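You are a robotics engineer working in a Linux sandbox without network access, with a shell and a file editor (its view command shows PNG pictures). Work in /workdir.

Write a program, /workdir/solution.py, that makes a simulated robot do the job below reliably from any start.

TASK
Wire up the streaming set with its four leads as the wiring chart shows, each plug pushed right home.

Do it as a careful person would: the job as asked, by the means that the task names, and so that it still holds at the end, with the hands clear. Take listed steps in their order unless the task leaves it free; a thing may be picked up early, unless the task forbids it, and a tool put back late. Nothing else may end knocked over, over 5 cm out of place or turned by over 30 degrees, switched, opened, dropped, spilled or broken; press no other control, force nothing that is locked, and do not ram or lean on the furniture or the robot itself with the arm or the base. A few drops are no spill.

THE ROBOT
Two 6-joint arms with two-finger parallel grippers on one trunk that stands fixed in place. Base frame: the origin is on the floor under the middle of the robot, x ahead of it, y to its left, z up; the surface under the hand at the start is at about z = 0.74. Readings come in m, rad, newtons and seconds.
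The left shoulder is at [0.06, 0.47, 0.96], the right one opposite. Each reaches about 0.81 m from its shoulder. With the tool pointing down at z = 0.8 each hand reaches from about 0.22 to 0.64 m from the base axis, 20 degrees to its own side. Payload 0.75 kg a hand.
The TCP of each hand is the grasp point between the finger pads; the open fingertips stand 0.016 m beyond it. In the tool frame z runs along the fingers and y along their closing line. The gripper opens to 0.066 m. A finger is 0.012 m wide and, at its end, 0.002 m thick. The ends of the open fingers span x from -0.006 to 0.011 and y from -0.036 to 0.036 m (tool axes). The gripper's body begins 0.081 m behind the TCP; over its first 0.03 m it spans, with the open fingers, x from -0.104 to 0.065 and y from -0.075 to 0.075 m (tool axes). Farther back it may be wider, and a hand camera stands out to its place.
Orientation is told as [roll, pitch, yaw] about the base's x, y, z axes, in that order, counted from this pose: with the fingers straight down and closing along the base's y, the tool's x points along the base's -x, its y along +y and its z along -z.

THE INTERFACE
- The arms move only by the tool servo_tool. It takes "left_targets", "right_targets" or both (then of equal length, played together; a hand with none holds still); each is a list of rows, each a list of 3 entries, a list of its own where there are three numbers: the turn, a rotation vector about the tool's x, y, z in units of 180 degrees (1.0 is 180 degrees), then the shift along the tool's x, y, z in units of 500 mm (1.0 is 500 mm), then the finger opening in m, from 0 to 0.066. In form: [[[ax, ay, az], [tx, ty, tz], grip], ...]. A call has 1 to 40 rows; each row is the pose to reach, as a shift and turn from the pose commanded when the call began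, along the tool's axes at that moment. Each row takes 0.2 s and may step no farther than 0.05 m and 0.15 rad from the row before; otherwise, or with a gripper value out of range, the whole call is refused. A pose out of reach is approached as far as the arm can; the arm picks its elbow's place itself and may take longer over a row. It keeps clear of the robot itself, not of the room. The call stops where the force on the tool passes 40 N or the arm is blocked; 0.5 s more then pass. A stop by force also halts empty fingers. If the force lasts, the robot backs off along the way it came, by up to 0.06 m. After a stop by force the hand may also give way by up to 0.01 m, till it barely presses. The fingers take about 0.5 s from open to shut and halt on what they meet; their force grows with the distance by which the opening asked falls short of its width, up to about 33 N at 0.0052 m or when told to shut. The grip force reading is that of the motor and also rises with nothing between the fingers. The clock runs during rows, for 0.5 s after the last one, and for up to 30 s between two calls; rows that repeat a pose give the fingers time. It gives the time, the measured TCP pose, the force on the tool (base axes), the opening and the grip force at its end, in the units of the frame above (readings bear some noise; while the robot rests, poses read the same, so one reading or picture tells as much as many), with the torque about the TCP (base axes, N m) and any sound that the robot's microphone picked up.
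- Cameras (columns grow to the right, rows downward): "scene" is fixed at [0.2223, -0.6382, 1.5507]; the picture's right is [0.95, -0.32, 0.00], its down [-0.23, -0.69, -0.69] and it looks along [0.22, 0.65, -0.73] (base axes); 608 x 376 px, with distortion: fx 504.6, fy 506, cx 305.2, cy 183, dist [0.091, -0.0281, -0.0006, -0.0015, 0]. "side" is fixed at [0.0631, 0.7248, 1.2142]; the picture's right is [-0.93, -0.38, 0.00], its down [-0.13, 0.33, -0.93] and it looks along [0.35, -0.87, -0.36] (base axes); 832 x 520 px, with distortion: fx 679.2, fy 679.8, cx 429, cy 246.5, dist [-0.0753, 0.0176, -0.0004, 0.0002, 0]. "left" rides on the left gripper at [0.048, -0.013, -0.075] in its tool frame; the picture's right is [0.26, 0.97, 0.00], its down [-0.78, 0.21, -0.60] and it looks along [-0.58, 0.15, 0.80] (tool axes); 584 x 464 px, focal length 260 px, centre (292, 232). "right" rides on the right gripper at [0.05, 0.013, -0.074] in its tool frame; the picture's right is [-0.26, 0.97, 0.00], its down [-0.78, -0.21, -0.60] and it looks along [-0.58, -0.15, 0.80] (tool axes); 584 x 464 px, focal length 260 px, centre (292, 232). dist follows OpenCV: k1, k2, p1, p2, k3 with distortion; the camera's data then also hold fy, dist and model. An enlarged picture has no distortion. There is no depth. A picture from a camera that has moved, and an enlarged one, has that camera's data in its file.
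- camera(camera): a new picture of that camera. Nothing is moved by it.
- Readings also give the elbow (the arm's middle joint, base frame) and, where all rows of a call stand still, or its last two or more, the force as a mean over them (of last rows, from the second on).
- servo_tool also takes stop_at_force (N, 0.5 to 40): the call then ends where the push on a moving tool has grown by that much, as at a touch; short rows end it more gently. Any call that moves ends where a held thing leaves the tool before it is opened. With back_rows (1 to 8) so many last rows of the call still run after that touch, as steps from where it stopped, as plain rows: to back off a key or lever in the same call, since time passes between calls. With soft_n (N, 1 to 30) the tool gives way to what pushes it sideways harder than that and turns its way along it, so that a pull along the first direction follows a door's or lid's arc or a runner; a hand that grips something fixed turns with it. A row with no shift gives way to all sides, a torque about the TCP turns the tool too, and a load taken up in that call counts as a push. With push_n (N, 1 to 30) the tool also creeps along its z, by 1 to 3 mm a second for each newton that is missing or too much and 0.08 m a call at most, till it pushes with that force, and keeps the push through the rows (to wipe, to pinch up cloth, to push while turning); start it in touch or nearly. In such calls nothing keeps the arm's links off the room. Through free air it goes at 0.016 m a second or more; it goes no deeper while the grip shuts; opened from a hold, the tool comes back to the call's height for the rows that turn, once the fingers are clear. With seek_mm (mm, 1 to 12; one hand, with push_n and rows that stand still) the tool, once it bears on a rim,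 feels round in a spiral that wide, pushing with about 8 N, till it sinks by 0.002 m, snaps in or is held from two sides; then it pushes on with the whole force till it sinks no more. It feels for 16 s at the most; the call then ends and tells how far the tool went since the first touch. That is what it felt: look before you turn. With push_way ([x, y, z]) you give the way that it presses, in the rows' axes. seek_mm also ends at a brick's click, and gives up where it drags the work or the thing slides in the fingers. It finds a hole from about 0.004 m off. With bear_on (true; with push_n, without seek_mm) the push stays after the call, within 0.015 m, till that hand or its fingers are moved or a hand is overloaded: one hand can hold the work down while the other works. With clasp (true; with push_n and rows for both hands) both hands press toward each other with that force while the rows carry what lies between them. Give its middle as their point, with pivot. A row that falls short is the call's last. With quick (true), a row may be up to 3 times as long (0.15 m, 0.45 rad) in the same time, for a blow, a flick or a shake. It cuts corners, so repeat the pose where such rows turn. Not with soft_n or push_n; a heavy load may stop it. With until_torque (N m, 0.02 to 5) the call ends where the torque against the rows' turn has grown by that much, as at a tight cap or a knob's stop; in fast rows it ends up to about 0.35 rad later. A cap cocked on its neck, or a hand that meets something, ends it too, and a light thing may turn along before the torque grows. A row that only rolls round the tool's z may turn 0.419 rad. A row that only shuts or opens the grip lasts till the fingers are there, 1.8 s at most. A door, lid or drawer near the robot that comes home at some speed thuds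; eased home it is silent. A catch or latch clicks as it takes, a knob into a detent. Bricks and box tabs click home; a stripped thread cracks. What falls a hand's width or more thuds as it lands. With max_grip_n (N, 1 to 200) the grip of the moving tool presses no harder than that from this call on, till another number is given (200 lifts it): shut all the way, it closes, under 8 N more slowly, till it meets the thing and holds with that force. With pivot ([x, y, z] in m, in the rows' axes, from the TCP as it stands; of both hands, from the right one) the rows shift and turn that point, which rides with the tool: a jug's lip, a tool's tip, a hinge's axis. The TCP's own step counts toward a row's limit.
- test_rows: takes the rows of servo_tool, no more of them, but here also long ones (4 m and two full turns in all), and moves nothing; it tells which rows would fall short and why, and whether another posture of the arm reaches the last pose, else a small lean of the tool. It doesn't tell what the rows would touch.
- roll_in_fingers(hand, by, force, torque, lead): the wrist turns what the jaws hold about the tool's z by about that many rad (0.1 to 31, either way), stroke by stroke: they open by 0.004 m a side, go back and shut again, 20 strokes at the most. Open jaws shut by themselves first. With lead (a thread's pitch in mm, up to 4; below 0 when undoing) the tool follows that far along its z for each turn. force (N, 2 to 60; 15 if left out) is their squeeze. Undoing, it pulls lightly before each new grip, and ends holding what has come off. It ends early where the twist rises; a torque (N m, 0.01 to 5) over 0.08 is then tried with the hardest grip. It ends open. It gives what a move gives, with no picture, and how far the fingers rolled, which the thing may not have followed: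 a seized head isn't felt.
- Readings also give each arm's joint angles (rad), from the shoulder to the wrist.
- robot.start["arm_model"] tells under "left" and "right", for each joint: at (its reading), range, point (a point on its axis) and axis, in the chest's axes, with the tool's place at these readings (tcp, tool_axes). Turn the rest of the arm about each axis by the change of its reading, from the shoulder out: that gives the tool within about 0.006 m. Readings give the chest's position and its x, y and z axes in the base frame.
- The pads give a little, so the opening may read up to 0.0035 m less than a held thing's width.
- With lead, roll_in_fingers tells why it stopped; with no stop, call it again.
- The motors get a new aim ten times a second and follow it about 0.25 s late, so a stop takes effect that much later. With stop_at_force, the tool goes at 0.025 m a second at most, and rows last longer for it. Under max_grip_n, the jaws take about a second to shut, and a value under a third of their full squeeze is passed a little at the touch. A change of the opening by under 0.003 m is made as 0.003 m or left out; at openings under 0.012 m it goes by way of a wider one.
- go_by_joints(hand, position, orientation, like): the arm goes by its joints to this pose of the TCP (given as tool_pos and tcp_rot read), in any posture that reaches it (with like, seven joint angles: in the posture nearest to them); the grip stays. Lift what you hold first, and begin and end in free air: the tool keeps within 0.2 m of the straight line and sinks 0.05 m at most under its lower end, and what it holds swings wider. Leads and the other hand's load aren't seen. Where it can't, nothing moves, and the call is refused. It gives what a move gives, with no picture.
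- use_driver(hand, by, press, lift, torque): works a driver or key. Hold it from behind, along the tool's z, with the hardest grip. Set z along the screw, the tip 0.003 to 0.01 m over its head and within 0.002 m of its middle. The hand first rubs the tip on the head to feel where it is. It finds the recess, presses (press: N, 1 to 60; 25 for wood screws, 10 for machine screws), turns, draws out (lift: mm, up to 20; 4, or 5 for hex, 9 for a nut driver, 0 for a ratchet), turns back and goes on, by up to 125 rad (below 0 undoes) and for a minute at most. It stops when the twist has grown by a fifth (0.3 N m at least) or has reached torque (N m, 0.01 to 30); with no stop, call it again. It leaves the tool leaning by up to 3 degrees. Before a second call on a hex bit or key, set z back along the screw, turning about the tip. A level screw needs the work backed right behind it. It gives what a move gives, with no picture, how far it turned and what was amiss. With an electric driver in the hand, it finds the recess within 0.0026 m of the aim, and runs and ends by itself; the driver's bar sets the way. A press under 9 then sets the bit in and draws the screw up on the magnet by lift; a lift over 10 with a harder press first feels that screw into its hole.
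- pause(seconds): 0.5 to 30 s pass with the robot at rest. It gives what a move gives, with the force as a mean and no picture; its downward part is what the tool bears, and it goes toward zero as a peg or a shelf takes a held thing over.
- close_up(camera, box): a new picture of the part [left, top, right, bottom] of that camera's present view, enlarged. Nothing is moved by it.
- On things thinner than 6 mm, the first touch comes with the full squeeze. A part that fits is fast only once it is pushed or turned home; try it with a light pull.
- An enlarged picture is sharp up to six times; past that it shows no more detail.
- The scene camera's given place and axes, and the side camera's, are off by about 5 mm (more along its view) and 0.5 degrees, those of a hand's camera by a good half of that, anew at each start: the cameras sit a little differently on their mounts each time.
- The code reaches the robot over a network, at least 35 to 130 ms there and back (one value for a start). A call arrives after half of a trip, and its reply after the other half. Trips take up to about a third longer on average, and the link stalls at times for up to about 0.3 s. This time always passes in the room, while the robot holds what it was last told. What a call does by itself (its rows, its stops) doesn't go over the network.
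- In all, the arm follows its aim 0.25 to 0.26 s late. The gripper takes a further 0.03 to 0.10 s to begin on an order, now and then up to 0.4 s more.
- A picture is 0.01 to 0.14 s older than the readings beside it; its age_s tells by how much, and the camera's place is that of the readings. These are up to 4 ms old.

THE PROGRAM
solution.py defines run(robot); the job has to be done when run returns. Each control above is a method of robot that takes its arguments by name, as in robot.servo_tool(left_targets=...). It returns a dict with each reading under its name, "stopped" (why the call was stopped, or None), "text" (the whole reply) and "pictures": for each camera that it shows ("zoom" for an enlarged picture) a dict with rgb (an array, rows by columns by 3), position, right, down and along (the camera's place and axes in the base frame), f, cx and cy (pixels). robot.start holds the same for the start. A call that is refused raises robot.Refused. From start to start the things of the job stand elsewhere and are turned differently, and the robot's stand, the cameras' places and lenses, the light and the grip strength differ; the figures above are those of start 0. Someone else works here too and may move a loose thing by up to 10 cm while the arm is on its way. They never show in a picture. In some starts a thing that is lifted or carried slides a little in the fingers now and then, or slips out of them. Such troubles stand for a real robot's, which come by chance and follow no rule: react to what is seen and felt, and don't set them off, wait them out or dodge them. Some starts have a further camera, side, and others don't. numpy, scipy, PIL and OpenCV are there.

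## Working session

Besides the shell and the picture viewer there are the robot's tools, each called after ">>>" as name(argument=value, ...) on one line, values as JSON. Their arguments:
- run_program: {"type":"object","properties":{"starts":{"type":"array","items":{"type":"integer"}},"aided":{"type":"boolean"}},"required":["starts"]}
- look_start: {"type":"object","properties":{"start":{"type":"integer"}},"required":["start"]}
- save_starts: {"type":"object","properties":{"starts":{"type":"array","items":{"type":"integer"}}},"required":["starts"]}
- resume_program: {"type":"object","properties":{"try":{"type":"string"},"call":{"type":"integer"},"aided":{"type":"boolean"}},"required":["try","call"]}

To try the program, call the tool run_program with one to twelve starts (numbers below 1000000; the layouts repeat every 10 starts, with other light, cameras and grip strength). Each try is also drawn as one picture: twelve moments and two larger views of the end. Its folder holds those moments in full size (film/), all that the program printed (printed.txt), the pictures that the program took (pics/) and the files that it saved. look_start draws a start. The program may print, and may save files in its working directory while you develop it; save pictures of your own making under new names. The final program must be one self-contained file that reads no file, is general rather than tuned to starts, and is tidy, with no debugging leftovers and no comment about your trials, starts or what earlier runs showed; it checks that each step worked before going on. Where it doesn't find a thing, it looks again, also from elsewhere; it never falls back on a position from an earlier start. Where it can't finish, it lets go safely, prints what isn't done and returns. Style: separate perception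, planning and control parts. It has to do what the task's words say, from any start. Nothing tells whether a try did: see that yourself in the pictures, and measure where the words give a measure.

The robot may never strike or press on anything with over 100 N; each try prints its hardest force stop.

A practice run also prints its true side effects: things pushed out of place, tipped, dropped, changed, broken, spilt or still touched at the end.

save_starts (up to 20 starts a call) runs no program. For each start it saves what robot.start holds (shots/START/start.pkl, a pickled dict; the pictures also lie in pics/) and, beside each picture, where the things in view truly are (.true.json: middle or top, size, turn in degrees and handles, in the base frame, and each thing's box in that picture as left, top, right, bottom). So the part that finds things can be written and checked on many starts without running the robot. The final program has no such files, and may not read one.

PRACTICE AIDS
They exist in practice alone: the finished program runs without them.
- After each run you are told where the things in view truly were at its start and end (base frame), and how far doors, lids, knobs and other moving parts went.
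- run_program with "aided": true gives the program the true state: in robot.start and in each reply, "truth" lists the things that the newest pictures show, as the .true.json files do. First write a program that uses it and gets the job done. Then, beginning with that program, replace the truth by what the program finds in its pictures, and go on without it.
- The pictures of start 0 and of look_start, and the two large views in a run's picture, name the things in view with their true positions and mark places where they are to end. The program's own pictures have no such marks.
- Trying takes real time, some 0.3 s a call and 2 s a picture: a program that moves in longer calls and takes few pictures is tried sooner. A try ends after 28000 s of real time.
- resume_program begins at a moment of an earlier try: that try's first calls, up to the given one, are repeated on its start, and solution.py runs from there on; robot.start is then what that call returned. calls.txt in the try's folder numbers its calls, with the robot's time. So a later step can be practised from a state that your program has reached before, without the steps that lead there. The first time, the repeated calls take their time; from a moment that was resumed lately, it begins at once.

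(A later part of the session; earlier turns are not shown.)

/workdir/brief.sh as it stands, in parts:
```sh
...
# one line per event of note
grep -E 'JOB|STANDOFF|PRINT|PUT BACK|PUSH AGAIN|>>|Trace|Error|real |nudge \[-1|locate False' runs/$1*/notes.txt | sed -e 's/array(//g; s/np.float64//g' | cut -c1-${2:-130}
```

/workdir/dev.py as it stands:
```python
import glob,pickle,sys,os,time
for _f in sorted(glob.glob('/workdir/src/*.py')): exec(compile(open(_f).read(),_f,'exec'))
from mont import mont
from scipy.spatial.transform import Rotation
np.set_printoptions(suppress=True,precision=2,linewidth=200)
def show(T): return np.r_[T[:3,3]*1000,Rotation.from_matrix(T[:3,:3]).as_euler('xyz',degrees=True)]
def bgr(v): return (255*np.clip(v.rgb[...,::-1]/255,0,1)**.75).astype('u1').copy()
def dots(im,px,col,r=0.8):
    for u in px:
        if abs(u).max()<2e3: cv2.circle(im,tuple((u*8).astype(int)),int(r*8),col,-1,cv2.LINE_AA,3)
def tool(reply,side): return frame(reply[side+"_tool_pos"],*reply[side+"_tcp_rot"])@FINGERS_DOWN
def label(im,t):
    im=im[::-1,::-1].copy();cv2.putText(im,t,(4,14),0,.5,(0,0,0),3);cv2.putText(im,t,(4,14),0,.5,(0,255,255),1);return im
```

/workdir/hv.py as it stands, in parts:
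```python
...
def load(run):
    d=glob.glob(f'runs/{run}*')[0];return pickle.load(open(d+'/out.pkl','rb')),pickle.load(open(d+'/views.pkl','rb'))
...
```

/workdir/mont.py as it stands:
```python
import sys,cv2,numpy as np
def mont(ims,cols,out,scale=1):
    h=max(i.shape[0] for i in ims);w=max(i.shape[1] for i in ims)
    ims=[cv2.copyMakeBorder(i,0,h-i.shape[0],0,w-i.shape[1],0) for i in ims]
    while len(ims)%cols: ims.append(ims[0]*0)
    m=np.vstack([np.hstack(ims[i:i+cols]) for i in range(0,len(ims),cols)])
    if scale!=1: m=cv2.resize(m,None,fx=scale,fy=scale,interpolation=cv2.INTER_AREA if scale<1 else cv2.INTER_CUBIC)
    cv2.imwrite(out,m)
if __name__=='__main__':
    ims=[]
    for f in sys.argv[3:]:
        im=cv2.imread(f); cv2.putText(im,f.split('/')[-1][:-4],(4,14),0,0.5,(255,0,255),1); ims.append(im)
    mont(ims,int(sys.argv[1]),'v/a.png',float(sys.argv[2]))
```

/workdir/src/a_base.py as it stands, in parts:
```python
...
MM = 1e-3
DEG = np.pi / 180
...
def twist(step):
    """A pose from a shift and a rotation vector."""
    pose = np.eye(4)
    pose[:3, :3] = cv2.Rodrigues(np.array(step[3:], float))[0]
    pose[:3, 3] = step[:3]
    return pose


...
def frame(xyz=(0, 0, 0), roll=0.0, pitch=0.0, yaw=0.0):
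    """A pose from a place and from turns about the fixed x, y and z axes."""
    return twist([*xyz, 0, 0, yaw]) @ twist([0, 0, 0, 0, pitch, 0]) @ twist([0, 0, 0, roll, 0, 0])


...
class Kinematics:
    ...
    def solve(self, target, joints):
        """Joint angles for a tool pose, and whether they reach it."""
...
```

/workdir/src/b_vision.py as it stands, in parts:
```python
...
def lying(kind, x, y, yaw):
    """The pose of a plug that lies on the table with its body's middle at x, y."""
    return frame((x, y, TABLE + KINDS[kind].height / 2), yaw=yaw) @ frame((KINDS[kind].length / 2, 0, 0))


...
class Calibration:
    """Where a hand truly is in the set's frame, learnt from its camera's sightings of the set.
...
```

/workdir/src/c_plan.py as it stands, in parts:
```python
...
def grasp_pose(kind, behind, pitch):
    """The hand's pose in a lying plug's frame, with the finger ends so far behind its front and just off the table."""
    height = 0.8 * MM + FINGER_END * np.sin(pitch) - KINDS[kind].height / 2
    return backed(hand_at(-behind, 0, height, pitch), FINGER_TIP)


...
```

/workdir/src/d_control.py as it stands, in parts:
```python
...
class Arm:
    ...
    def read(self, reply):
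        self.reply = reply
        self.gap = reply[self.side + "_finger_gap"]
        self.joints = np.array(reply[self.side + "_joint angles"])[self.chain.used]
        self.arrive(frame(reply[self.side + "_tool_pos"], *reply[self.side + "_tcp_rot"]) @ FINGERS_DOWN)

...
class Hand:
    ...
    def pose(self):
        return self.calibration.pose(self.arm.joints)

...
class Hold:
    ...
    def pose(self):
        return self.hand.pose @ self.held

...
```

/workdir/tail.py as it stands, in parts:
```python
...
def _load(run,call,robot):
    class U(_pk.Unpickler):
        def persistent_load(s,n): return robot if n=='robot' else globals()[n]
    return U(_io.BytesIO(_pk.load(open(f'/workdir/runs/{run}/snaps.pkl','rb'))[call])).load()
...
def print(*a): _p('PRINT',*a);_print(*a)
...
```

View /workdir/v/a.png

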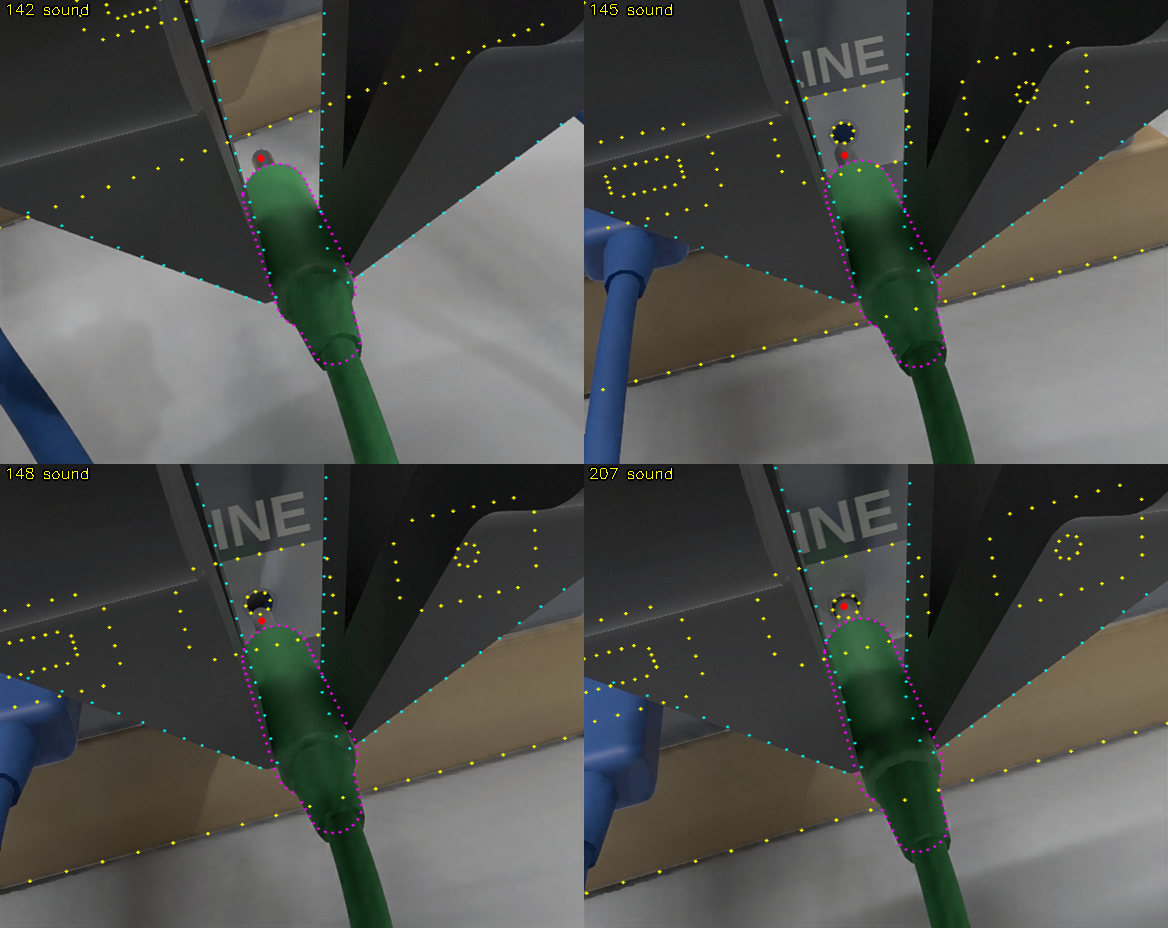

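```bash
cd /workdir && cat > stats.py <<'EOF'
import sys,re,glob,numpy as np
num=r'-?\d+\.?\d*'
def vec(s): return [float(x) for x in re.findall(num,s)]
for d in sorted(sum([glob.glob(f'runs/{r}*') for r in sys.argv[1:]],[])):
    print(d);cur=None
    for l in open(d+'/notes.txt'):
        body=l.split('] ',1)[1] if '] ' in l else l
        if 'ENTER' in l: cur=dict(name=body.split('ENTER ')[1].strip(),tot=np.zeros(6),tries=0,F=[],land=[],i=l.split()[0])
        if cur is None: continue
        if ' held ' in l:
            a,b=re.findall(r'\[([^\]]*)\]',body);cur['tot']+=vec(a);cur['last']=vec(b)
        if 'nudge' in l:
            a,t,r,F=map(vec,re.findall(r'\[([^\]]*)\]',body));f=float(body.split(']')[1].split()[0])
            if f==7: cur['tries']+=1;cur['land'].append((prev,t[0]))
            prev=t;cur['tip']=t;cur['Fx']=max(cur.get('Fx',0),-F[0])
        if 'snap' in l: cur['snap']=1
        if 'PUSH ' in l and 'AGAIN' not in l: cur['n']=body.split('(')[1].split(',')[0]
        if 'STANDOFF' in l or 'PUT BACK' in l:
            print(f" {cur['i']:5s}{cur['name']:14s} tot {cur['tot'][[0,2,4]].round(1)} last y,z,pitch {cur['last'][1]:.1f},{cur['last'][2]},{cur['last'][4]} snap {cur.get('snap',0)} tip {cur.get('tip')} F {cur.get('n')}/{cur.get('Fx')} land",*[f'{a}>{b}' for a,b in cur['land']]);cur=None
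EOF
python stats.py 017 018
```

```text
runs/017_start0
 [26  computer USB   tot [-1.2  0.1  0.8] last y,z,pitch -176.0,-0.1,0.3 snap 1 tip [8.5, -0.8, 0.1] F 9/15.9 land [-0.7, 0.4, -0.2]>1.7
 [54  computer LINE  tot [-1.2 -0.8  6.2] last y,z,pitch -214.4,0.3,4.6 snap 0 tip [18.0, -0.7, 1.9] F 11/25.6 land [-0.2, 1.4, 0.5]>0.8
 [106 capture SOUND  tot [-1.5  0.6  1.3] last y,z,pitch -38.3,-0.2,0.4 snap 1 tip [13.9, -0.5, 0.3] F 7/17.7 land [0.1, 0.4, -0.7]>3.4
 [149 capture USB    tot [-1.1 -0.1  0.1] last y,z,pitch -75.8,-0.5,-0.5 snap 1 tip [9.0, -1.0, -0.5] F 7/21.5 land [-0.4, 0.7, -0.3]>2.1
 [177 computer NET   tot [-1.9  1.1 -1.4] last y,z,pitch -136.6,0.5,0.3 snap 1 tip [14.5, -0.2, 0.4] F 7/21.4 land [0.1, 0.4, -0.5]>3.6
 [206 console NET    tot [-1.   1.4  1.1] last y,z,pitch 109.9,0.2,1.0 snap 1 tip [13.9, 0.8, 0.1] F 7/19.5 land [0.2, -0.3, 0.1]>3.7
 [234 capture IN     tot [-1.6  0.9 -0.7] last y,z,pitch 40.3,-0.5,0.2 snap 1 tip [8.5, 0.5, -0.4] F 11/25.0 land [-1.0, -0.6, 0.1]>0.2 [-1.3, 0.0, 0.2]>1.1
 [274 console VIDEO  tot [-1.7  1.5 -2.3] last y,z,pitch 159.3,-0.6,-0.2 snap 1 tip [8.2, 0.5, -0.1] F 9/20.3 land [-1.4, -0.4, 0.2]>0.8 [-0.7, -0.5, -0.2]>1.6
runs/018_start1
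 [26  computer USB   tot [-1.4 -0.4  1.7] last y,z,pitch -176.3,-0.2,0.7 snap 1 tip [8.8, -0.2, 0.5] F 9/21.4 land [-1.0, 0.0, -0.0]>1.6
 [54  capture SOUND  tot [-2.2  0.8  1.7] last y,z,pitch -38.7,0.1,1.0 snap 1 tip [14.4, -1.0, 0.9] F 9/25.6 land [-0.0, -0.3, 0.1]>1.7
 [85  console NET    tot [-1.9  1.2 -1.7] last y,z,pitch 108.0,0.2,-0.0 snap 1 tip [14.8, -1.0, 0.2] F 7/26.2 land [0.4, 0.1, -1.3]>4.6
 [126 computer LINE  tot [-0.2 -1.5  6.3] last y,z,pitch -214.6,0.1,3.6 snap 0 tip [17.3, -0.6, 0.5] F 9/34.3 land [0.2, 0.2, 0.2]>1.2
 [176 capture USB    tot [-0.9  0.8 -0.5] last y,z,pitch -76.8,-0.1,0.3 snap 1 tip [9.0, -0.8, 0.1] F 9/20.7 land [-0.4, -0.1, -0.6]>1.4
 [205 computer NET   tot [-2.1  1.2 -1.1] last y,z,pitch -136.9,1.6,0.4 snap 1 tip [14.5, 0.2, 0.1] F 7/36.3 land [0.5, -0.4, 0.2]>2.9
 [238 capture IN     tot [-1.5  0.3  0.3] last y,z,pitch 39.7,-0.3,0.2 snap 1 tip [8.7, -0.9, -0.3] F 7/24.0 land [-0.1, 0.6, -0.3]>1.9
 [267 console VIDEO  tot [-0.7  0.3  0.4] last y,z,pitch 158.6,-0.6,-0.7 snap 1 tip [8.1, -0.3, -0.5] F 11/25.7 land [-1.0, -1.9, 0.6]>-0.9 [-1.0, -1.1, -0.0]>-0.2 [-1.4, -0.2, -0.2]>1.1
runs/018_start2
 [26  capture SOUND  tot [-2.7  0.5  4.3] last y,z,pitch -37.9,0.1,2.9 snap 0 tip [20.9, 1.0, 3.4] F 7/29.9 land [-0.3, 2.6, 0.2]>4.1
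 [73  capture USB    tot [-2.5  0.9  1.3] last y,z,pitch -75.8,0.1,1.5 snap 1 tip [8.5, 0.2, -0.5] F 9/22.2 land [-0.4, 1.9, 0.0]>-0.0 [-0.3, 1.3, 1.1]>0.2
 [113 computer USB   tot [-2.7 -0.2  1.9] last y,z,pitch -175.6,-0.1,1.9 snap 1 tip [8.8, 0.0, -0.9] F 9/20.1 land [-0.4, 1.6, 0.6]>1.8
 [141 computer LINE  tot [-7.   5.8 -3.2] last y,z,pitch -213.8,0.3,0.8 snap 0 tip [-8.7, -4.9, -5.5] F None/16.6 land [-4.3, 3.7, -1.3]>-4.2 [-3.5, 0.9, -1.9]>-0.6 [-5.1, 2.9, -4.3]>-5.1 [-4.8, 3.9, -2.1]>-4.7 [-2.4, 0.8, -1.1]>-1.5 [-2.0, 0.8, 0.2]>-0.5
 [239 console NET    tot [-1.8  1.4 -5.5] last y,z,pitch 109.6,1.9,0.4 snap 1 tip [15.0, -0.8, 0.5] F 7/32.1 land [0.1, 1.5, 0.7]>2.5
 [298 console VIDEO  tot [-1.1 -0.2  2.1] last y,z,pitch 159.2,-0.4,1.0 snap 1 tip [8.3, 0.1, 0.1] F 11/18.0 land [-1.2, 0.6, 0.2]>0.9
 [326 capture IN     tot [-1.7  0.7 -0.5] last y,z,pitch 40.1,-0.7,-0.4 snap 1 tip [8.3, 0.1, -0.7] F 11/22.9 land [-1.0, -1.4, -0.2]>1.4
 [372 computer LINE  tot [-2.2  1.  -0.9] last y,z,pitch -213.6,0.2,0.5 snap 0 tip [16.4, 0.8, 2.8] F 7/23.2 land [0.4, 1.1, -0.2]>1.9
 [445 computer NET   tot [-1.8 -0.4 -0.7] last y,z,pitch -136.3,0.1,0.3 snap 1 tip [14.3, 0.8, -0.3] F 7/22.7 land [0.1, 0.6, 1.2]>3.4
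runs/018_start3
 [27  capture SOUND  tot [-1.5  0.4  1.8] last y,z,pitch -38.0,0.2,0.9 snap 1 tip [14.8, 0.6, 0.1] F 9/21.9 land [0.5, -0.2, 0.5]>0.8
 [55  computer USB   tot [-1.5  0.   1.3] last y,z,pitch -175.7,-0.3,0.4 snap 1 tip [8.4, 0.2, -0.3] F 9/21.4 land [-0.7, 0.7, 0.0]>1.3
 [86  console VIDEO  tot [-1.8  0.1  1.4] last y,z,pitch 158.9,-0.4,0.3 snap 1 tip [8.8, -0.7, -0.9] F 11/19.8 land [-0.6, 0.0, -0.7]>1.9 [-0.6, 0.1, 0.3]>1.3
 [129 computer LINE  tot [-1.   1.   1.3] last y,z,pitch -214.3,-0.5,-0.4 snap 1 tip [14.4, 0.4, 0.5] F 7/17.7 land [-0.4, -1.4, -0.2]>2.9
 [156 capture USB    tot [-2.4  0.2 -1. ] last y,z,pitch -75.7,-0.1,0.2 snap 1 tip [8.5, 0.3, -0.0] F 9/22.4 land [-1.3, 0.8, -1.3]>0.1 [-1.0, -0.5, -0.3]>1.4
 [196 computer NET   tot [-1.6  0.4  0.3] last y,z,pitch -136.1,-0.1,0.1 snap 1 tip [14.3, 0.3, -0.8] F 7/19.2 land [0.1, -0.3, -1.0]>5.0
 [224 capture IN     tot [-1.  -0.5  0.7] last y,z,pitch 39.4,-0.0,0.3 snap 1 tip [8.3, -0.9, -0.4] F 11/17.7 land [-0.9, -0.9, -0.2]>1.0
runs/018_start4
 [26  computer USB   tot [-2.5 -0.4  1.2] last y,z,pitch -175.9,-0.3,0.7 snap 1 tip [8.4, -0.2, 0.2] F 11/21.0 land [-0.5, -0.5, -0.3]>1.5
 [55  computer LINE  tot [-0.9 -2.1  5. ] last y,z,pitch -214.0,-0.5,2.2 snap 0 tip [19.2, -0.1, 3.4] F 13/27.1 land [0.5, 0.1, 0.3]>0.9Traceback (most recent call last):
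  File "/workdir/stats.py", line 11, in <module>
    a,b=re.findall(r'\[([^\]]*)\]',body);cur['tot']+=vec(a);cur['last']=vec(b)
    ^^^
ValueError: not enough values to unpack (expected 2, got 1)
```

```bash
cd /workdir && sed -i "s/if ' held ' in l:/if '   held ' in l:/" stats.py && python stats.py 018_start4 && for r in 018_start1 018_start2 018_start4; do awk '/ENTER .*(LINE|SOUND)|PUSH AGAIN/{p=1} /JOB/{p=0} p' runs/$r/notes.txt | grep -E 'nudge|held|PUSH|STANDOFF|>>|ENTER' | awk '/ENTER/{print;q=0} /\] 7 tip|PUSH/{q=1} /nudge \[-12/{q=0} q' | cut -c1-130 | sed 's/np.float64//' | head -64; done
```

```text
runs/018_start4
 [26  computer USB   tot [-2.5 -0.4  1.2] last y,z,pitch -175.9,-0.3,0.7 snap 1 tip [8.4, -0.2, 0.2] F 11/21.0 land [-0.5, -0.5, -0.3]>1.5
 [55  computer LINE  tot [-0.9 -2.1  5. ] last y,z,pitch -214.0,-0.5,2.2 snap 0 tip [19.2, -0.1, 3.4] F 13/27.1 land [0.5, 0.1, 0.3]>0.9
 [125 capture SOUND  tot [-1.  -2.7  5. ] last y,z,pitch -38.5,-0.1,3.8 snap 0 tip [22.0, -1.0, 5.1] F 7/25.1 land [0.3, -0.3, 0.0]>4.1
 [191 capture USB    tot [-1.2 -0.8 -0.7] last y,z,pitch -75.7,-0.4,-0.1 snap 1 tip [9.0, -0.1, -0.8] F 11/21.8 land [-0.8, 0.2, -0.6]>1.4
 [220 computer NET   tot [-1.4 -0.3  1.1] last y,z,pitch -136.6,0.4,1.1 snap 1 tip [14.4, -0.4, -0.7] F 7/21.4 land [0.2, -0.1, 0.1]>3.9
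 [250 console NET    tot [-2.1  1.2  0.5] last y,z,pitch 109.6,0.4,0.1 snap 1 tip [14.2, 0.3, 0.4] F 7/23.1 land [0.0, -1.1, 0.5]>3.9
 [278 capture IN     tot [-0.8  1.2 -0.5] last y,z,pitch 39.8,0.2,-0.3 snap 1 tip [7.4, 0.2, 0.4] F 11/21.4 land [-1.4, -2.0, -0.4]>-1.1 [-1.7, -1.6, -0.1]>-0.8 [-1.8, -2.1, -1.3]>-1.5 [-1.7, -0.3, 0.1]>0.6
 [339 console VIDEO  tot [-1.5  0.4  0.1] last y,z,pitch 158.7,0.0,0.2 snap 1 tip [8.0, 0.1, 0.2] F 11/20.3 land [-1.4, -1.0, -0.1]>1.4
[54 64s]  ENTER capture SOUND
[64 74s]   nudge [0. 0. 0.] 7 tip [ 1.7 -0.7  0.2] [-0.2 -0.2  0.3] F [-8.4, -2.3, -0.1]
[65 76s]   nudge [0. 0. 0.] 2 tip [ 2.2 -0.5  0.1] [-0.2 -0.3  0.6] F [-10.7, -2.3, -2.9]
[66 76s]   held 0.98 [-0.5  0.1  0.2 -0.3  1.3 -0.3] in set [-11.8 -38.7   0.1  -0.5   1.    0.2]
[66 76s]  PUSH capture SOUND (9, 0.0)
[67 77s]   nudge [4.8 0.  0. ] 3 tip [ 8.5 -0.5  0.9] [-0.1  0.4  0.7] F [-13.5, -2.7, -5.0]
[68 78s]   nudge [6.6 0.  0. ] 3 tip [10.6 -0.7  0.9] [-0.2  0.7  0.5] F [-25.6, -8.2, -1.4]
[69 80s]    >> ['heard: snap']
[69 80s]   nudge [2.1 0.  0. ] 3 tip [14.4 -1.   0.9] [-0.4  0.9  0.4] F [-25.4, -6.6, -2.9]
[75 85s]  STANDOFF capture SOUND -0.8 0.96 [ 0.8 -0.1 -0.4 -0.2  2.8  0.3]
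[126 142s]  ENTER computer LINE
[136 153s]   nudge [0. 0. 0.] 7 tip [ 1.2 -0.2  0.5] [ 0.6 -0.1 -0.8] F [-9.6, -0.7, -1.5]
[137 154s]   nudge [0. 0. 0.] 2 tip [ 6.3 -0.2  2.5] [ 0.9 -1.3 -0.4] F [-5.7, -1.4, -4.3]
[138 154s]   held 0.94 [ 0.3 -0.2 -1.9  0.   4.9 -0.2] in set [  -6.7 -214.6    0.1    0.9    3.6   -0.7]
[138 154s]  PUSH computer LINE (9, 0.0)
[139 156s]   nudge [9.9 0.  0. ] 3 tip [ 8.3 -0.4 -0.8] [ 1.   4.7 -1.1] F [-28.7, -4.6, 2.4]
[140 157s]   nudge [1.4 0.  0. ] 3 tip [ 9.2 -0.8 -0.9] [ 1.   4.6 -0.9] F [-28.9, -4.8, 3.6]
[141 158s]   nudge [0.9 0.  0. ] 3 tip [ 9.7 -0.9 -0.9] [ 1.   4.6 -0.8] F [-32.6, -6.2, -1.4]
[142 159s]   nudge [0.5 0.  0. ] 3 tip [10.7 -0.7 -0.5] [ 1.   4.5 -0.7] F [-34.1, -5.5, -2.2]
[143 161s]   nudge [2.5 0.  0. ] 0 tip [14.  -0.7  0.2] [ 1.1  4.3 -0.5] F [-33.6, -5.7, -0.8]
[144 162s]   nudge [2.5 0.  0. ] 0 tip [17.3 -0.6  0.5] [ 1.3  4.1 -0.3] F [-34.3, -5.8, -1.5]
[150 167s]  STANDOFF computer LINE 4.1 0.95 [-4.1  0.  -0.5 -0.   0.6 -0.7]
[150 167s] PUSH AGAIN computer LINE
[156 174s]  PUSH computer LINE (0, (0.006802890379406775))
[157 175s]   nudge [6. 0. 0.] 3 tip [ 9.7 -0.2  0.3] [-0.2  0.4 -0.5] F [-12.0, -2.8, -0.3]
[158 176s]   nudge [0. 0. 0.] 3 tip [10.  -0.3  0.3] [-0.5  0.6 -0.3] F [-15.9, -3.7, -2.0]
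[159 178s]   nudge [0.2 0.  0. ] 3 tip [10.1 -0.5  0.6] [-0.5  0.4 -0.4] F [-19.8, -3.6, -3.2]
[160 179s]   nudge [0.1 0.  0. ] 3 tip [13.  -0.3  1.5] [-0.1 -0.1 -0.3] F [-17.9, -2.7, -5.2]
[161 180s]    >> ['heard: snap']
[161 180s]   nudge [0.5 0.  0. ] 3 tip [14.8 -0.4  2.2] [ 0.1 -0.5 -0.3] F [-23.3, -3.9, -5.6]
[167 185s]  STANDOFF computer LINE -0.8 0.9 [ 0.8 -0.  -0.5  0.5  1.9 -0.5]
[26 34s]  ENTER capture SOUND
[36 44s]   nudge [0. 0. 0.] 7 tip [4.1 0.6 0.9] [ 0.2 -0.7  0.6] F [-4.8, 0.7, 0.3]
[37 44s]   held 0.87 [-0.1  0.  -0.6 -0.6  3.6  0.2] in set [ -9.1 -37.9   0.1  -0.4   2.9   0.8]
[37 44s]  PUSH capture SOUND (7, 0.0)
[38 46s]   nudge [7.5 0.  0. ] 3 tip [ 7.1  1.2 -0.1] [-1.   3.1  0.9] F [-20.9, -14.4, 2.8]
[39 47s]   nudge [2.6 0.  0. ] 3 tip [ 7.4  1.4 -0.1] [-1.2  3.2  1.2] F [-25.1, -15.4, 2.4]
[40 48s]   nudge [0.2 0.  0. ] 3 tip [ 8.3  1.6 -0.3] [-1.1  3.2  1.1] F [-29.2, -17.4, 2.8]
[41 49s]   nudge [0.9 0.  0. ] 3 tip [ 8.5  1.7 -0.3] [-1.3  3.1  1.4] F [-29.2, -13.3, 1.0]
[42 50s]   nudge [0.2 0.  0. ] 3 tip [13.5  1.3  0.7] [-0.8  2.8  1.5] F [-26.4, -8.7, -2.4]
[43 52s]   nudge [2.5 0.  0. ] 0 tip [20.9  1.   3.4] [-0.5  2.3  1.2] F [-29.9, -12.8, -1.4]
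[49 57s]  STANDOFF capture SOUND 4.1 0.87 [-4.1  0.1 -0.4 -0.1  1.  -0.2]
[49 57s] PUSH AGAIN capture SOUND
[55 63s]  PUSH capture SOUND (0, (0.006843576766538657))
[56 64s]   nudge [6. 0. 0.] 3 tip [ 9.8  0.2 -0.5] [-0.7  0.7 -0.2] F [-13.4, -13.4, 1.7]
[57 66s]   nudge [0. 0. 0.] 3 tip [ 9.9  0.3 -0.6] [-0.7  0.8 -0.1] F [-12.5, -9.3, 1.9]
[58 67s]   nudge [0.1 0.  0. ] 3 tip [10.2  0.7 -0.4] [-0.6  0.6 -0.1] F [-14.1, -5.7, 0.4]
[59 68s]    >> ['heard: snap']
[59 68s]   nudge [0.3 0.  0. ] 3 tip [14.7  0.1  0.2] [-0.2  0.1 -0. ] F [-16.9, -7.8, -1.8]
[65 73s]  STANDOFF capture SOUND -0.8 0.89 [ 0.8  0.  -0.5 -0.1  2.  -0.3]
[141 153s]  ENTER computer LINE
[151 164s]   nudge [0. 0. 0.] 7 tip [-4.2  3.8 -1.4] [-0.6  0.7  0.6] F [-15.7, -4.0, 2.4]
[152 164s]   held 0.92 [-0.1 -0.   0.  -0.2  0.  -0.1] in set [ -17.  -210.5   -1.1   -0.8    0.7    0.5]
[162 174s]   nudge [0. 0. 0.] 7 tip [-0.6  0.6 -1.3] [-0.   0.6 -0.2] F [-13.9, -5.5, 1.7]
[163 174s]   held 0.92 [-0.7 -0.1  1.1 -0.4 -1.9 -0.5] in set [ -14.3 -213.6    0.    -0.4   -1.4   -0.7]
[173 184s]   nudge [0. 0. 0.] 7 tip [-5.1  3.  -4.5] [-0.6  1.2  0.8] F [-16.6, -3.7, 0.3]
[174 184s]   held 0.91 [-0.2 -0.1  0.1 -0.   0.1 -0.2] in set [ -18.4 -211.4   -4.1   -0.7    1.3    0.5]
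[184 194s]   nudge [0. 0. 0.] 7 tip [-4.7  4.  -2.4] [0.1 0.5 0.6] F [-15.0, -1.8, 3.1]
[185 194s]   held 0.9 [-0.1 -0.1  0.1 -0.3 -0.1 -0.2] in set [ -18.  -210.4   -1.9   -0.3    0.5    0.4]
[195 204s]   nudge [0. 0. 0.] 7 tip [-1.5  0.8 -1.3] [-0.2  1.3  0.5] F [-13.9, -5.2, 0.9]
[196 204s]   held 0.87 [-0.1 -0.2  0.8 -0.2 -2.2 -0.5] in set [ -14.7 -213.8    0.    -0.5   -1.    -0.1]
[206 214s]   nudge [0. 0. 0.] 7 tip [-0.5  0.7  0.2] [-0.1  0.7  0.5] F [-10.4, -2.5, 0.9]
[207 214s]   held 0.9 [-0.  -0.1 -0.  -0.2  0.1 -0.3] in set [ -13.6 -213.8    0.3   -0.3    0.8    0.1]
[372 421s]  ENTER computer LINE
[382 431s]   nudge [0. 0. 0.] 7 tip [1.9 0.7 0.2] [-0.7 -0.2  0.6] F [-10.5, -3.2, -0.5]
[383 431s]   held 1.0 [-0.2 -0.   0.1  0.3  0.6 -0.3] in set [ -11.4 -213.6    0.2   -0.4    0.5    0.2]
[383 431s]  PUSH computer LINE (7, 0.0)
[384 433s]   nudge [5.2 0.  0. ] 3 tip [5.9 0.6 1.9] [-0.2  0.5  0.1] F [-19.0, -7.6, 1.0]
[385 434s]   nudge [3.7 0.  0. ] 3 tip [8.8 0.9 1.1] [-0.4  0.7  0.4] F [-23.2, -9.5, 1.9]
[386 435s]   nudge [2.8 0.  0. ] 3 tip [11.6  0.7  1.4] [-0.4  0.6  0.4] F [-22.4, -6.8, -0.4]
[387 436s]   nudge [1.8 0.  0. ] 3 tip [16.4  0.8  2.8] [-0.1  0.5  0.7] F [-22.4, -5.0, -3.3]
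[393 442s]  STANDOFF computer LINE 6.5 0.98 [-6.5  0.2 -0.6  0.5  1.  -1.5]
[393 442s] PUSH AGAIN computer LINE
[400 450s]  PUSH computer LINE (0, (0.004255877064044184))
[401 451s]   nudge [6. 0. 0.] 3 tip [8.5 0.3 0.1] [-0.6  0.8  0.1] F [-11.8, -6.5, 1.4]
[402 452s]   nudge [1.2 0.  0. ] 3 tip [9.2 0.2 0.2] [-0.6  0.7  0.2] F [-15.0, -6.8, 2.2]
[403 453s]   nudge [0.7 0.  0. ] 3 tip [9.8 0.5 0.4] [-0.5  0.8  0.3] F [-18.8, -7.7, -0.3]
[404 455s]   nudge [0.6 0.  0. ] 3 tip [11.9  0.4  1.2] [-0.3  0.6  0.4] F [-18.3, -5.8, -0.8]
[405 456s]    >> ['heard: snap']
[405 456s]   nudge [0.8 0.  0. ] 3 tip [14.5  0.5  2.2] [-0.3  0.5  0.5] F [-23.1, -8.2, -2.2]
[411 461s]  STANDOFF computer LINE -0.7 0.97 [ 0.7 -0.  -0.5  0.5  2.2 -0.3]
[55 62s]  ENTER computer LINE
[65 72s]   nudge [0. 0. 0.] 7 tip [ 0.9 -0.1  0. ] [0.1 0.  0.2] F [-12.1, -2.1, 1.2]
[66 73s]   nudge [0. 0. 0.] 2 tip [ 1.  -0.  -0.2] [0.1 0.1 0.2] F [-11.7, -1.3, -0.9]
[67 75s]   nudge [0. 0. 0.] 2 tip [ 1.2  0.2 -0.2] [ 0.5 -0.  -0.1] F [-15.6, -1.9, -2.7]
[68 76s]   nudge [0. 0. 0.] 2 tip [4.8 0.  1.1] [ 0.5 -0.5  0.6] F [-11.1, -1.0, -4.7]
[69 76s]   held 0.9 [ 1.6 -0.4 -2.  -0.8  2.7 -0.5] in set [  -6.6 -214.    -0.5   -0.3    2.2    0.1]
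[69 76s]  PUSH computer LINE (13, 0.0)
[70 78s]   nudge [10.  0.  0.] 3 tip [ 9.1 -0.3 -0.2] [-0.4  2.6 -0.1] F [-27.1, -5.0, 0.9]
[71 79s]   nudge [2.1 0.  0. ] 3 tip [14.   0.2  0.9] [-0.3  2.2  0.2] F [-22.8, -4.3, -0.8]
[72 80s]   nudge [1.5 0.  0. ] 3 tip [19.2 -0.1  3.4] [-0.   1.8  0.1] F [-22.2, -4.1, -5.0]
[78 85s]  STANDOFF computer LINE 7.4 0.91 [-7.4  0.2 -0.1  0.5 -1.1 -1.2]
[78 85s] PUSH AGAIN computer LINE
[84 92s]  PUSH computer LINE (0, (0.003653025140396217))
[85 93s]   nudge [6. 0. 0.] 3 tip [6.8 0.7 0.2] [ 0.4 -0.  -0.4] F [-10.8, -3.3, 0.7]
[86 94s]   nudge [0.1 0.  0. ] 3 tip [6.8 0.7 0.1] [ 0.5  0.2 -0.4] F [-14.4, -4.4, 0.6]
[87 96s]   nudge [0. 0. 0.] 3 tip [7.2 0.7 0.2] [ 0.5  0.2 -0.5] F [-15.5, -3.4, 1.5]
[88 97s]   nudge [0.4 0.  0. ] 3 tip [8.3 1.  0.7] [ 0.5 -0.  -0.4] F [-18.8, -3.4, 1.0]
[89 98s]   nudge [1.1 0.  0. ] 3 tip [11.1  0.9  2.1] [ 0.6 -0.6  0. ] F [-20.9, -4.2, -0.8]
[90 99s]   nudge [2.3 0.  0. ] 3 tip [13.9  0.3  3.4] [ 0.6 -0.6  0.2] F [-23.3, -5.4, -5.0]
[91 101s]    >> ['heard: snap', 'stopped in row 3 (right hand): the held thing left the tool; the commanded pose is now the measur
[91 101s]   nudge [0. 0. 0.] 3 tip [22.8 -0.2  9.4] [ 1.4 -1.7 -0.1] F [-1.0, 0.1, 2.1]
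[97 106s]  STANDOFF computer LINE 1.4 0.91 [-1.4  0.1 -0.3 -0.2  0.1 -0.8]
[97 106s] PUSH AGAIN computer LINE
[103 113s]  PUSH computer LINE (0, (0.009333214020359196))
[104 114s]   nudge [4.3 0.  0. ] 3 tip [12.4 -0.5 -0.3] [ 0.4  0.3 -0.2] F [-7.1, -2.1, 1.8]
[105 115s]   nudge [0. 0. 0.] 3 tip [13.2 -0.3  0.1] [ 0.5  0.3 -0.2] F [-8.1, -0.9, -0.2]
[106 116s]   nudge [0. 0. 0.] 3 tip [13.9 -0.3  0.9] [ 0.6  0.2 -0.5] F [-11.7, -0.5, -0.9]
[107 117s]   nudge [0. 0. 0.] 3 tip [13.9 -0.1  0.8] [ 0.5  0.1 -0.2] F [-14.8, -2.8, -3.5]
[108 118s]   nudge [0. 0. 0.] 3 tip [14.  -0.   0.7] [0.5 0.3 0.2] F [-18.7, -2.4, -2.4]
[109 120s]   nudge [0. 0. 0.] 3 tip [15.1 -0.1  1.4] [ 0.3 -0.1  0.2] F [-17.5, -0.9, -4.9]
[110 121s]   nudge [0. 0. 0.] 3 tip [16.  -0.   1.8] [ 0.6 -0.1  0.2] F [-20.4, -3.2, -5.6]
[111 122s]   nudge [2.5 0.  0. ] 0 tip [17.5 -0.2  2.5] [ 0.8 -0.2  0.2] F [-23.4, -4.1, -5.5]
[117 128s]  STANDOFF computer LINE -0.8 0.94 [ 0.8 -0.  -0.5 -0.1  2.2 -0.4]
[125 137s]  ENTER capture SOUND
[135 146s]   nudge [0. 0. 0.] 7 tip [ 4.1 -0.9  1.2] [ 0.6 -0.2  0.5] F [-5.9, -0.8, -1.3]
[136 146s]   held 0.97 [ 0.5 -0.1 -1.7 -0.5  4.  -0.1] in set [ -8.5 -38.5  -0.1   0.2   3.8   0.5]
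[136 146s]  PUSH capture SOUND (7, 0.0)
[137 148s]   nudge [8. 0. 0.] 3 tip [ 8.3 -0.2 -0.7] [-0.1  4.   0.4] F [-17.4, -7.2, 1.9]
[138 149s]   nudge [3.3 0.  0. ] 3 tip [ 8.6  0.2 -0.8] [-0.2  4.   0.7] F [-21.5, -9.8, 2.4]
[139 150s]   nudge [0.3 0.  0. ] 3 tip [ 9.4  0.7 -1.1] [-0.1  4.1  1. ] F [-25.1, -11.9, 0.5]
[140 151s]   nudge [0.8 0.  0. ] 3 tip [14.   0.4  0.1] [0.1 3.9 0.8] F [-24.8, -9.1, -2.8]
[141 153s]    >> ['stopped in row 3 (right hand): the held thing left the tool; the commanded pose is now the measured one']
[141 153s]   nudge [1.2 0.  0. ] 3 tip [22.  -1.   5.1] [0.4 2.9 0.8] F [-0.4, 0.2, 0.2]
[147 158s]  STANDOFF capture SOUND 6.8 0.93 [-6.8  0.  -0.2  0.8  0.1 -0.1]
[147 158s] PUSH AGAIN capture SOUND
[153 164s]  PUSH capture SOUND (0, (0.0041293902259584144))
[154 166s]   nudge [6. 0. 0.] 3 tip [7.3 1.1 0.1] [0.  0.1 0.6] F [-9.5, -4.8, 1.2]
[155 167s]   nudge [0.2 0.  0. ] 3 tip [7.5 1.2 1.1] [-0.1  0.3  0.6] F [-15.3, -9.7, 0.6]
[156 168s]   nudge [0.2 0.  0. ] 3 tip [8.4 1.4 1.5] [-0.1  0.   0.7] F [-14.7, -6.7, 0.1]
[157 169s]   nudge [0.9 0.  0. ] 3 tip [8.8 1.7 1.6] [0.  0.1 0.7] F [-17.9, -4.8, 1.2]
[158 170s]   nudge [0.4 0.  0. ] 3 tip [9.2 2.  1.6] [-0.1 -0.   0.8] F [-24.0, -11.5, -0.1]
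[159 172s]   nudge [0.3 0.  0. ] 3 tip [11.8  2.   2.5] [ 0.1 -0.2  1. ] F [-24.4, -9.3, -2.4]
[160 173s]    >> ['stopped in row 3 (right hand): the held thing left the tool; the commanded pose is now the measured one']
[160 173s]   nudge [1.4 0.  0. ] 3 tip [23.3  0.2 10.4] [ 0.5 -1.6  0.9] F [0.6, -0.3, 0.5]
[166 178s]  STANDOFF capture SOUND 4.7 0.88 [-4.7  0.  -0.1  0.6  0.1 -0.2]
[166 178s] PUSH AGAIN capture SOUND
[172 185s]  PUSH capture SOUND (0, (0.005776233755699589))
[173 186s]   nudge [6. 0. 0.] 3 tip [ 8.9  0.4 -0.3] [-0.1  0.5  0.1] F [-10.1, -7.7, 0.9]
[174 187s]   nudge [0.1 0.  0. ] 3 tip [ 9.   0.6 -0.2] [-0.1  0.7  0.1] F [-15.1, -9.4, 0.5]
[175 188s]   nudge [0.1 0.  0. ] 3 tip [ 9.2  0.9 -0.2] [-0.1  0.7  0.3] F [-17.3, -7.4, -0.1]
[176 189s]   nudge [0.2 0.  0. ] 3 tip [9.6 1.2 0.4] [-0.1  0.5  0.1] F [-18.5, -6.6, -0.8]
[177 190s]    >> ['heard: snap']
[177 190s]   nudge [0.4 0.  0. ] 3 tip [15.   0.6  1.6] [ 0.2 -0.1  0.4] F [-18.4, -5.4, -2.9]
[183 196s]  STANDOFF capture SOUND -0.6 0.94 [ 0.6 -0.  -0.3  0.3  1.4 -0.1]
```

```bash
cd /workdir && cat > reach.py <<'EOF'
from dev import *
exec(open('tail.py').read().split('def _wrap')[0])
class R: pass
def loadw(run,call=None):
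    d=glob.glob(f'runs/{run}*')[0][5:];S=pickle.load(open(f'runs/{d}/snaps.pkl','rb'))
    return _load(d,call if call is not None else max(S),R())
if __name__=='__main__':
  w=loadw('018_start3')
  print(w.hands[0].arm.chain.limits.T.round(2).tolist(), show(Calibration.AHEAD@twist(w.hands[0].calibration.values[:6])))
  def why(h,pose):
    bearing=np.arctan2(0.47-h.side*pose[1,3],0.4);usual=np.array([bearing,0.7,1.5,-0.5*h.side,0.8,bearing])
    q,ok=h.calibration.solve(pose,usual);c=h.arm.chain
    e=np.r_[abs(c.limits.T-q).min(0)/0.07,q[2]/.35,q[4]/.25]
    return '.' if ok and e.min()>1 else '123456ew'[e.argmin()]
  ys=np.arange(-100,161,10)
  for h in w.hands:
    print(h.arm.side,'y from',ys[0],'to',ys[-1])
    print('     ',*[f'pitch {p}'.ljust(len(ys)) for p in (0,12,27,40)])
    for yaw in range(-75,76,15):
        print(f'{yaw:4d} ',*[''.join(why(h,lying('network',-0.08,y*MM,yaw*DEG)@grasp_pose('network',14*MM,p*DEG)) for y in ys) for p in (0,12,27,40)])
    print('seat ',*[''.join(why(h,frame((0,y*MM,0))@grasp_pose('network',14*MM,p*DEG)) for y in ys) for p in (0,12,27,40)])
EOF
python reach.py; grep -E 'loose|JOB' runs/018_start3/notes.txt | sed -n '/^\[1[78]/,/^\[288/p' | cut -c1-170
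```

```text
[[-3.05, -1.82, 0.03, -3.05, -1.83, -3.05], [3.05, 1.22, 3.11, 3.05, 2.2, 3.05]] [499.5 -26.5 786.2   0.2  -0.5  -0.1]
left y from -100 to 160
      pitch 0                     pitch 12                    pitch 27                    pitch 40                   
 -75  22222222222222............. 22222222................... 222........................ ...................wwwwwwww
 -60  e2222222222222............. 22222222................... 22......................... .....wwwwwwwwwwwwwwwwwwwwww
 -45  22222222222222............. 22222222................... 222....................wwww ........wwwwwwwwwwwwwwwwwww
 -30  22222222222222............. 222222222.................. 2222....................... 2..........................
 -15  22222222222222............. 222222222.................. 222222..................... 2222.......................
   0  22222222222222............. 22222222222................ 22222222................... 2222222....................
  15  22222222222222............. 222222222222............... 22222222222................ 22222222222................
  30  2222222222222.............. 2222222222222.............. 22222222222222............. 222222222222222............
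  45  2222222222222.............. e2222222222222............. 2222222222222222........... 2222222222222222222........
  60  2222222222222.............. ee22222222222222........... 2222222222222222222........ 22222222222222222222222....
  75  2222222222222.............. e2222222222222222.......... 2222222222222222222222..... 22222222222222222222222222.
seat  eeeeeeeeeeee2222222........ eeeeeeee222222............. ee222222222................ 222222222..................
right y from -100 to 160
      pitch 0                     pitch 12                    pitch 27                    pitch 40                   
 -75  .............22222222222222 .........222222222222222222 .....2222222222222222222222 222222222222222222222222222
 -60  .............2222222222222e ...........2222222222222222 .......22222222222222222222 ....22222222222222222222222
 -45  .............222222222222ee ............2222222222222ee ..........22222222222222222 .......22222222222222222222
 -30  .............222222222222ee .............2222222222222e .............22222222222222 ...........2222222222222222
 -15  .............222222222222ee ...............222222222222 ................22222222222 ...............222222222222
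   0  .............222222222222ee ................22222222222 ..................222222222 ...................22222222
  15  .............222222222222ee .................2222222222 .....................222222 ......................22222
  30  .............222222222222ee ..................222222222 ......................22222 .........................22
  45  .............222222222222ee ..................222222222 wwwww...................222 wwwwwwwwwwwwwwwwwww........
  60  .............222222222222ee ..................222222222 ........................222 ..wwwwwwwwwwwwwwwwwwww.....
  75  .............222222222222ee ..................222222222 ........................222 ...........................
seat  ........222222eeeeeeeeeeeee ............222222eeeeeeeee ................22222222eee .................2222222222
[18 25s]   loose s(-85,-106,-7|1.00) s(-84,-50,-4|1.00) u(-55,-224,-25|1.00) u(-80,-274,-25|0.97) v(-87,112,2|0.90) n(-88,58,2|0.90) n(-84,4,-5|0.90) v(-90,167,3|0.80)
[18 25s] JOB ('capture SOUND', 'right', array([-21.3, -27. ]), 24, 's(-84,-50,-4|1.00)') cpu 0.3
[20 27s]   loose s(-84,-50,-4|1.00) n(-88,57,3|1.00) n(-84,3,-6|0.98) s(-84,-107,-7|0.98) u(-55,-225,-24|0.89) u(-80,-274,-25|0.88) v(-87,112,2|0.81) v(-90,167,3|0.72)
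[47 54s] JOB ('computer USB', 'right', array([-22.3, -27. ]), 30, 'u(-55,-225,-24|0.89)') cpu 0.1
[49 56s]   loose u(-80,-274,-25|1.00) u(-56,-223,-25|0.98) n(-88,57,3|0.90) n(-84,3,-6|0.89) s(-84,-107,-7|0.88) v(-87,112,2|0.73) v(-90,167,3|0.65)
[75 82s] JOB ('computer LINE', 'right', array([-21.3, -27. ]), 24, 's(-84,-107,-7|0.88)') cpu 0.0
[77 84s]   loose s(-77,-114,-12|0.98) u(-79,-275,-24|0.91) n(-88,57,3|0.81) n(-85,3,-6|0.79) v(-87,112,2|0.66) v(-90,167,3|0.58)
[77 84s] JOB ('console VIDEO', 'left', array([-23.3, -27. ]), 34, 'v(-90,167,3|0.58)') cpu 0.0
[80 90s]   loose v(-90,166,3|1.00) s(-77,-114,-12|0.88) u(-79,-275,-24|0.82) n(-85,3,-6|0.71) v(-87,112,2|0.59)
[120 129s]   loose v(-85,108,1|0.98) n(-83,2,-6|0.94) s(-77,-114,-12|0.79) u(-79,-275,-24|0.73) n(-87,56,3|0.63)
[120 129s] JOB ('computer LINE', 'right', array([-21.3, -27. ]), 24, 's(-77,-114,-12|0.79)') cpu 0.0
[123 134s]   loose s(-77,-114,-12|1.00) u(-79,-275,-24|0.92) v(-85,108,1|0.88) n(-83,2,-6|0.84) n(-87,56,3|0.57)
[148 159s] JOB ('capture USB', 'right', array([-22.3, -27. ]), 30, 'u(-79,-275,-24|0.92)') cpu 0.0
[150 161s]   loose u(-79,-274,-25|1.00) v(-85,108,1|0.79) n(-83,2,-6|0.76) n(-87,56,3|0.51)
[188 200s] JOB ('computer NET', 'right', array([-21.3, -27. ]), 29, 'n(-87,56,3|0.51)') cpu 0.0
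[190 202s]   loose v(-87,109,1|0.98) n(-87,56,3|0.98) n(-84,2,-5|0.76)
[215 228s] JOB ('capture IN', 'left', array([-23.3, -27. ]), 34, 'v(-87,109,1|0.98)') cpu 0.0
[218 234s]   loose v(-86,109,1|1.00)
[246 262s]   loose n(-81,-3,55|0.80)
[246 262s] JOB (('MOVE', array([-61. ,   0. , -40.3,   0. ,   0. ,   0. ])), 'right', array([-21.3, -27. ]), 29, 'n(-81,-3,55|0.80)') cpu 0.1
[249 268s]   loose n(-81,-2,54|1.00)
[282 300s] JOB ('console NET', 'left', array([-21.3, -27. ]), 29, 'n(-75,0,0|0.60)') cpu 0.0
[284 302s]   loose n(-65,4,51|0.97)
[287 305s]   loose n(-66,3,50|0.97)
[287 305s] JOB (('MOVE', array([-61. ,   0. , -40.3,   0. ,   0. ,   0. ])), 'right', array([-21.3, -27. ]), 29, 'n(-66,3,50|0.97)') cpu 0.1
[290 311s]   loose n(-66,5,51|0.98)
[324 345s] JOB ('console NET', 'left', array([-21.3, -27. ]), 29, 'n(-75,0,0|0.60)') cpu 0.0
[326 348s]   loose n(-67,6,53|1.00)
[329 350s]   loose n(-68,5,53|0.87)
[329 350s] JOB (('MOVE', array([-61. ,   0. , -40.3,   0. ,   0. ,   0. ])), 'right', array([-21.3, -27. ]), 29, 'n(-68,5,53|0.87)') cpu 0.1
[332 356s]   loose n(-67,7,52|0.95)
[365 386s] JOB ('console NET', 'left', array([-21.3, -27. ]), 29, 'n(-75,0,0|0.60)') cpu 0.0
[367 389s]   loose n(-67,4,52|1.00)
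[370 391s]   loose n(-68,3,50|0.87)
[370 391s] JOB (('MOVE', array([-61. ,   0. , -40.3,   0. ,   0. ,   0. ])), 'right', array([-21.3, -27. ]), 29, 'n(-68,3,50|0.87)') cpu 0.1
[373 398s]   loose n(-67,5,51|0.98)
[406 430s] JOB ('console NET', 'left', array([-21.3, -27. ]), 29, 'n(-75,0,0|0.60)') cpu 0.0
[408 432s]   loose n(-65,5,48|1.00)
[411 435s]   loose n(-66,4,46|0.77)
[411 435s] JOB (('MOVE', array([-61. ,   0. , -40.3,   0. ,   0. ,   0. ])), 'right', array([-21.3, -27. ]), 29, 'n(-66,4,46|0.77)') cpu 0.1
[414 441s]   loose n(-65,6,47|0.95)
[447 471s] JOB ('console NET', 'left', array([-21.3, -27. ]), 29, 'n(-75,0,0|0.60)') cpu 0.0
[449 474s]   loose n(-64,4,48|1.00)
[452 476s]   loose n(-65,3,47|0.90)
[452 476s] JOB (('MOVE', array([-61. ,   0. , -40.3,   0. ,   0. ,   0. ])), 'right', array([-21.3, -27. ]), 29, 'n(-65,3,47|0.90)') cpu 0.1
[455 482s]   loose n(-64,4,47|0.98)
[488 515s] JOB ('console NET', 'left', array([-21.3, -27. ]), 29, 'n(-75,0,0|0.60)') cpu 0.0
[490 517s]   loose n(-64,6,47|0.98)
[493 520s]   loose n(-65,5,47|0.82)
[493 520s] JOB (('MOVE', array([-61. ,   0. , -40.3,   0. ,   0. ,   0. ])), 'right', array([-21.3, -27. ]), 29, 'n(-65,5,47|0.82)') cpu 0.1
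[496 526s]   loose n(-64,7,47|0.98)
[529 559s] JOB ('console NET', 'left', array([-21.3, -27. ]), 29, 'n(-75,0,0|0.60)') cpu 0.0
[531 561s]   loose n(-65,6,48|1.00)
[534 564s]   loose n(-66,4,47|0.92)
[534 564s] JOB (('MOVE', array([-61. ,   0. , -40.3,   0. ,   0. ,   0. ])), 'right', array([-21.3, -27. ]), 29, 'n(-66,4,47|0.92)') cpu 0.1
[537 570s]   loose n(-65,6,48|1.00)
[570 603s] JOB ('console NET', 'left', array([-21.3, -27. ]), 29, 'n(-75,0,0|0.60)') cpu 0.0
[572 605s]   loose n(-64,7,47|1.00)
[575 608s]   loose n(-65,6,47|0.77)
[575 608s] JOB (('MOVE', array([-61. ,   0. , -40.3,   0. ,   0. ,   0. ])), 'right', array([-21.3, -27. ]), 29, 'n(-65,6,47|0.77)') cpu 0.1
[578 614s]   loose n(-64,7,47|0.95)
[611 646s] JOB ('console NET', 'left', array([-21.3, -27. ]), 29, 'n(-75,0,0|0.60)') cpu 0.0
[613 649s]   loose n(-65,6,47|1.00)
[616 651s]   loose n(-67,5,46|0.84)
[616 651s] JOB (('MOVE', array([-61. ,   0. , -40.3,   0. ,   0. ,   0. ])), 'right', array([-21.3, -27. ]), 29, 'n(-67,5,46|0.84)') cpu 0.1
[619 658s]   loose n(-65,6,47|0.84)
[652 688s] JOB ('console NET', 'left', array([-21.3, -27. ]), 29, 'n(-75,0,0|0.60)') cpu 0.0
[654 691s]   loose n(-65,6,47|1.00)
[657 693s]   loose n(-67,5,45|0.89)
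[657 693s] JOB (('MOVE', array([-61. ,   0. , -40.3,   0. ,   0. ,   0. ])), 'right', array([-21.3, -27. ]), 29, 'n(-67,5,45|0.89)') cpu 0.1
[660 700s]   loose n(-66,6,46|1.00)
[694 734s] JOB ('console NET', 'left', array([-21.3, -27. ]), 29, 'n(-75,0,0|0.60)') cpu 0.0
[696 736s]   loose n(-67,5,48|1.00)
[699 739s]   loose n(-69,4,47|0.90)
[699 739s] JOB (('MOVE', array([-61. ,   0. , -40.3,   0. ,   0. ,   0. ])), 'right', array([-21.3, -27. ]), 29, 'n(-69,4,47|0.90)') cpu 0.1
[702 745s]   loose n(-68,6,47|0.98)
```

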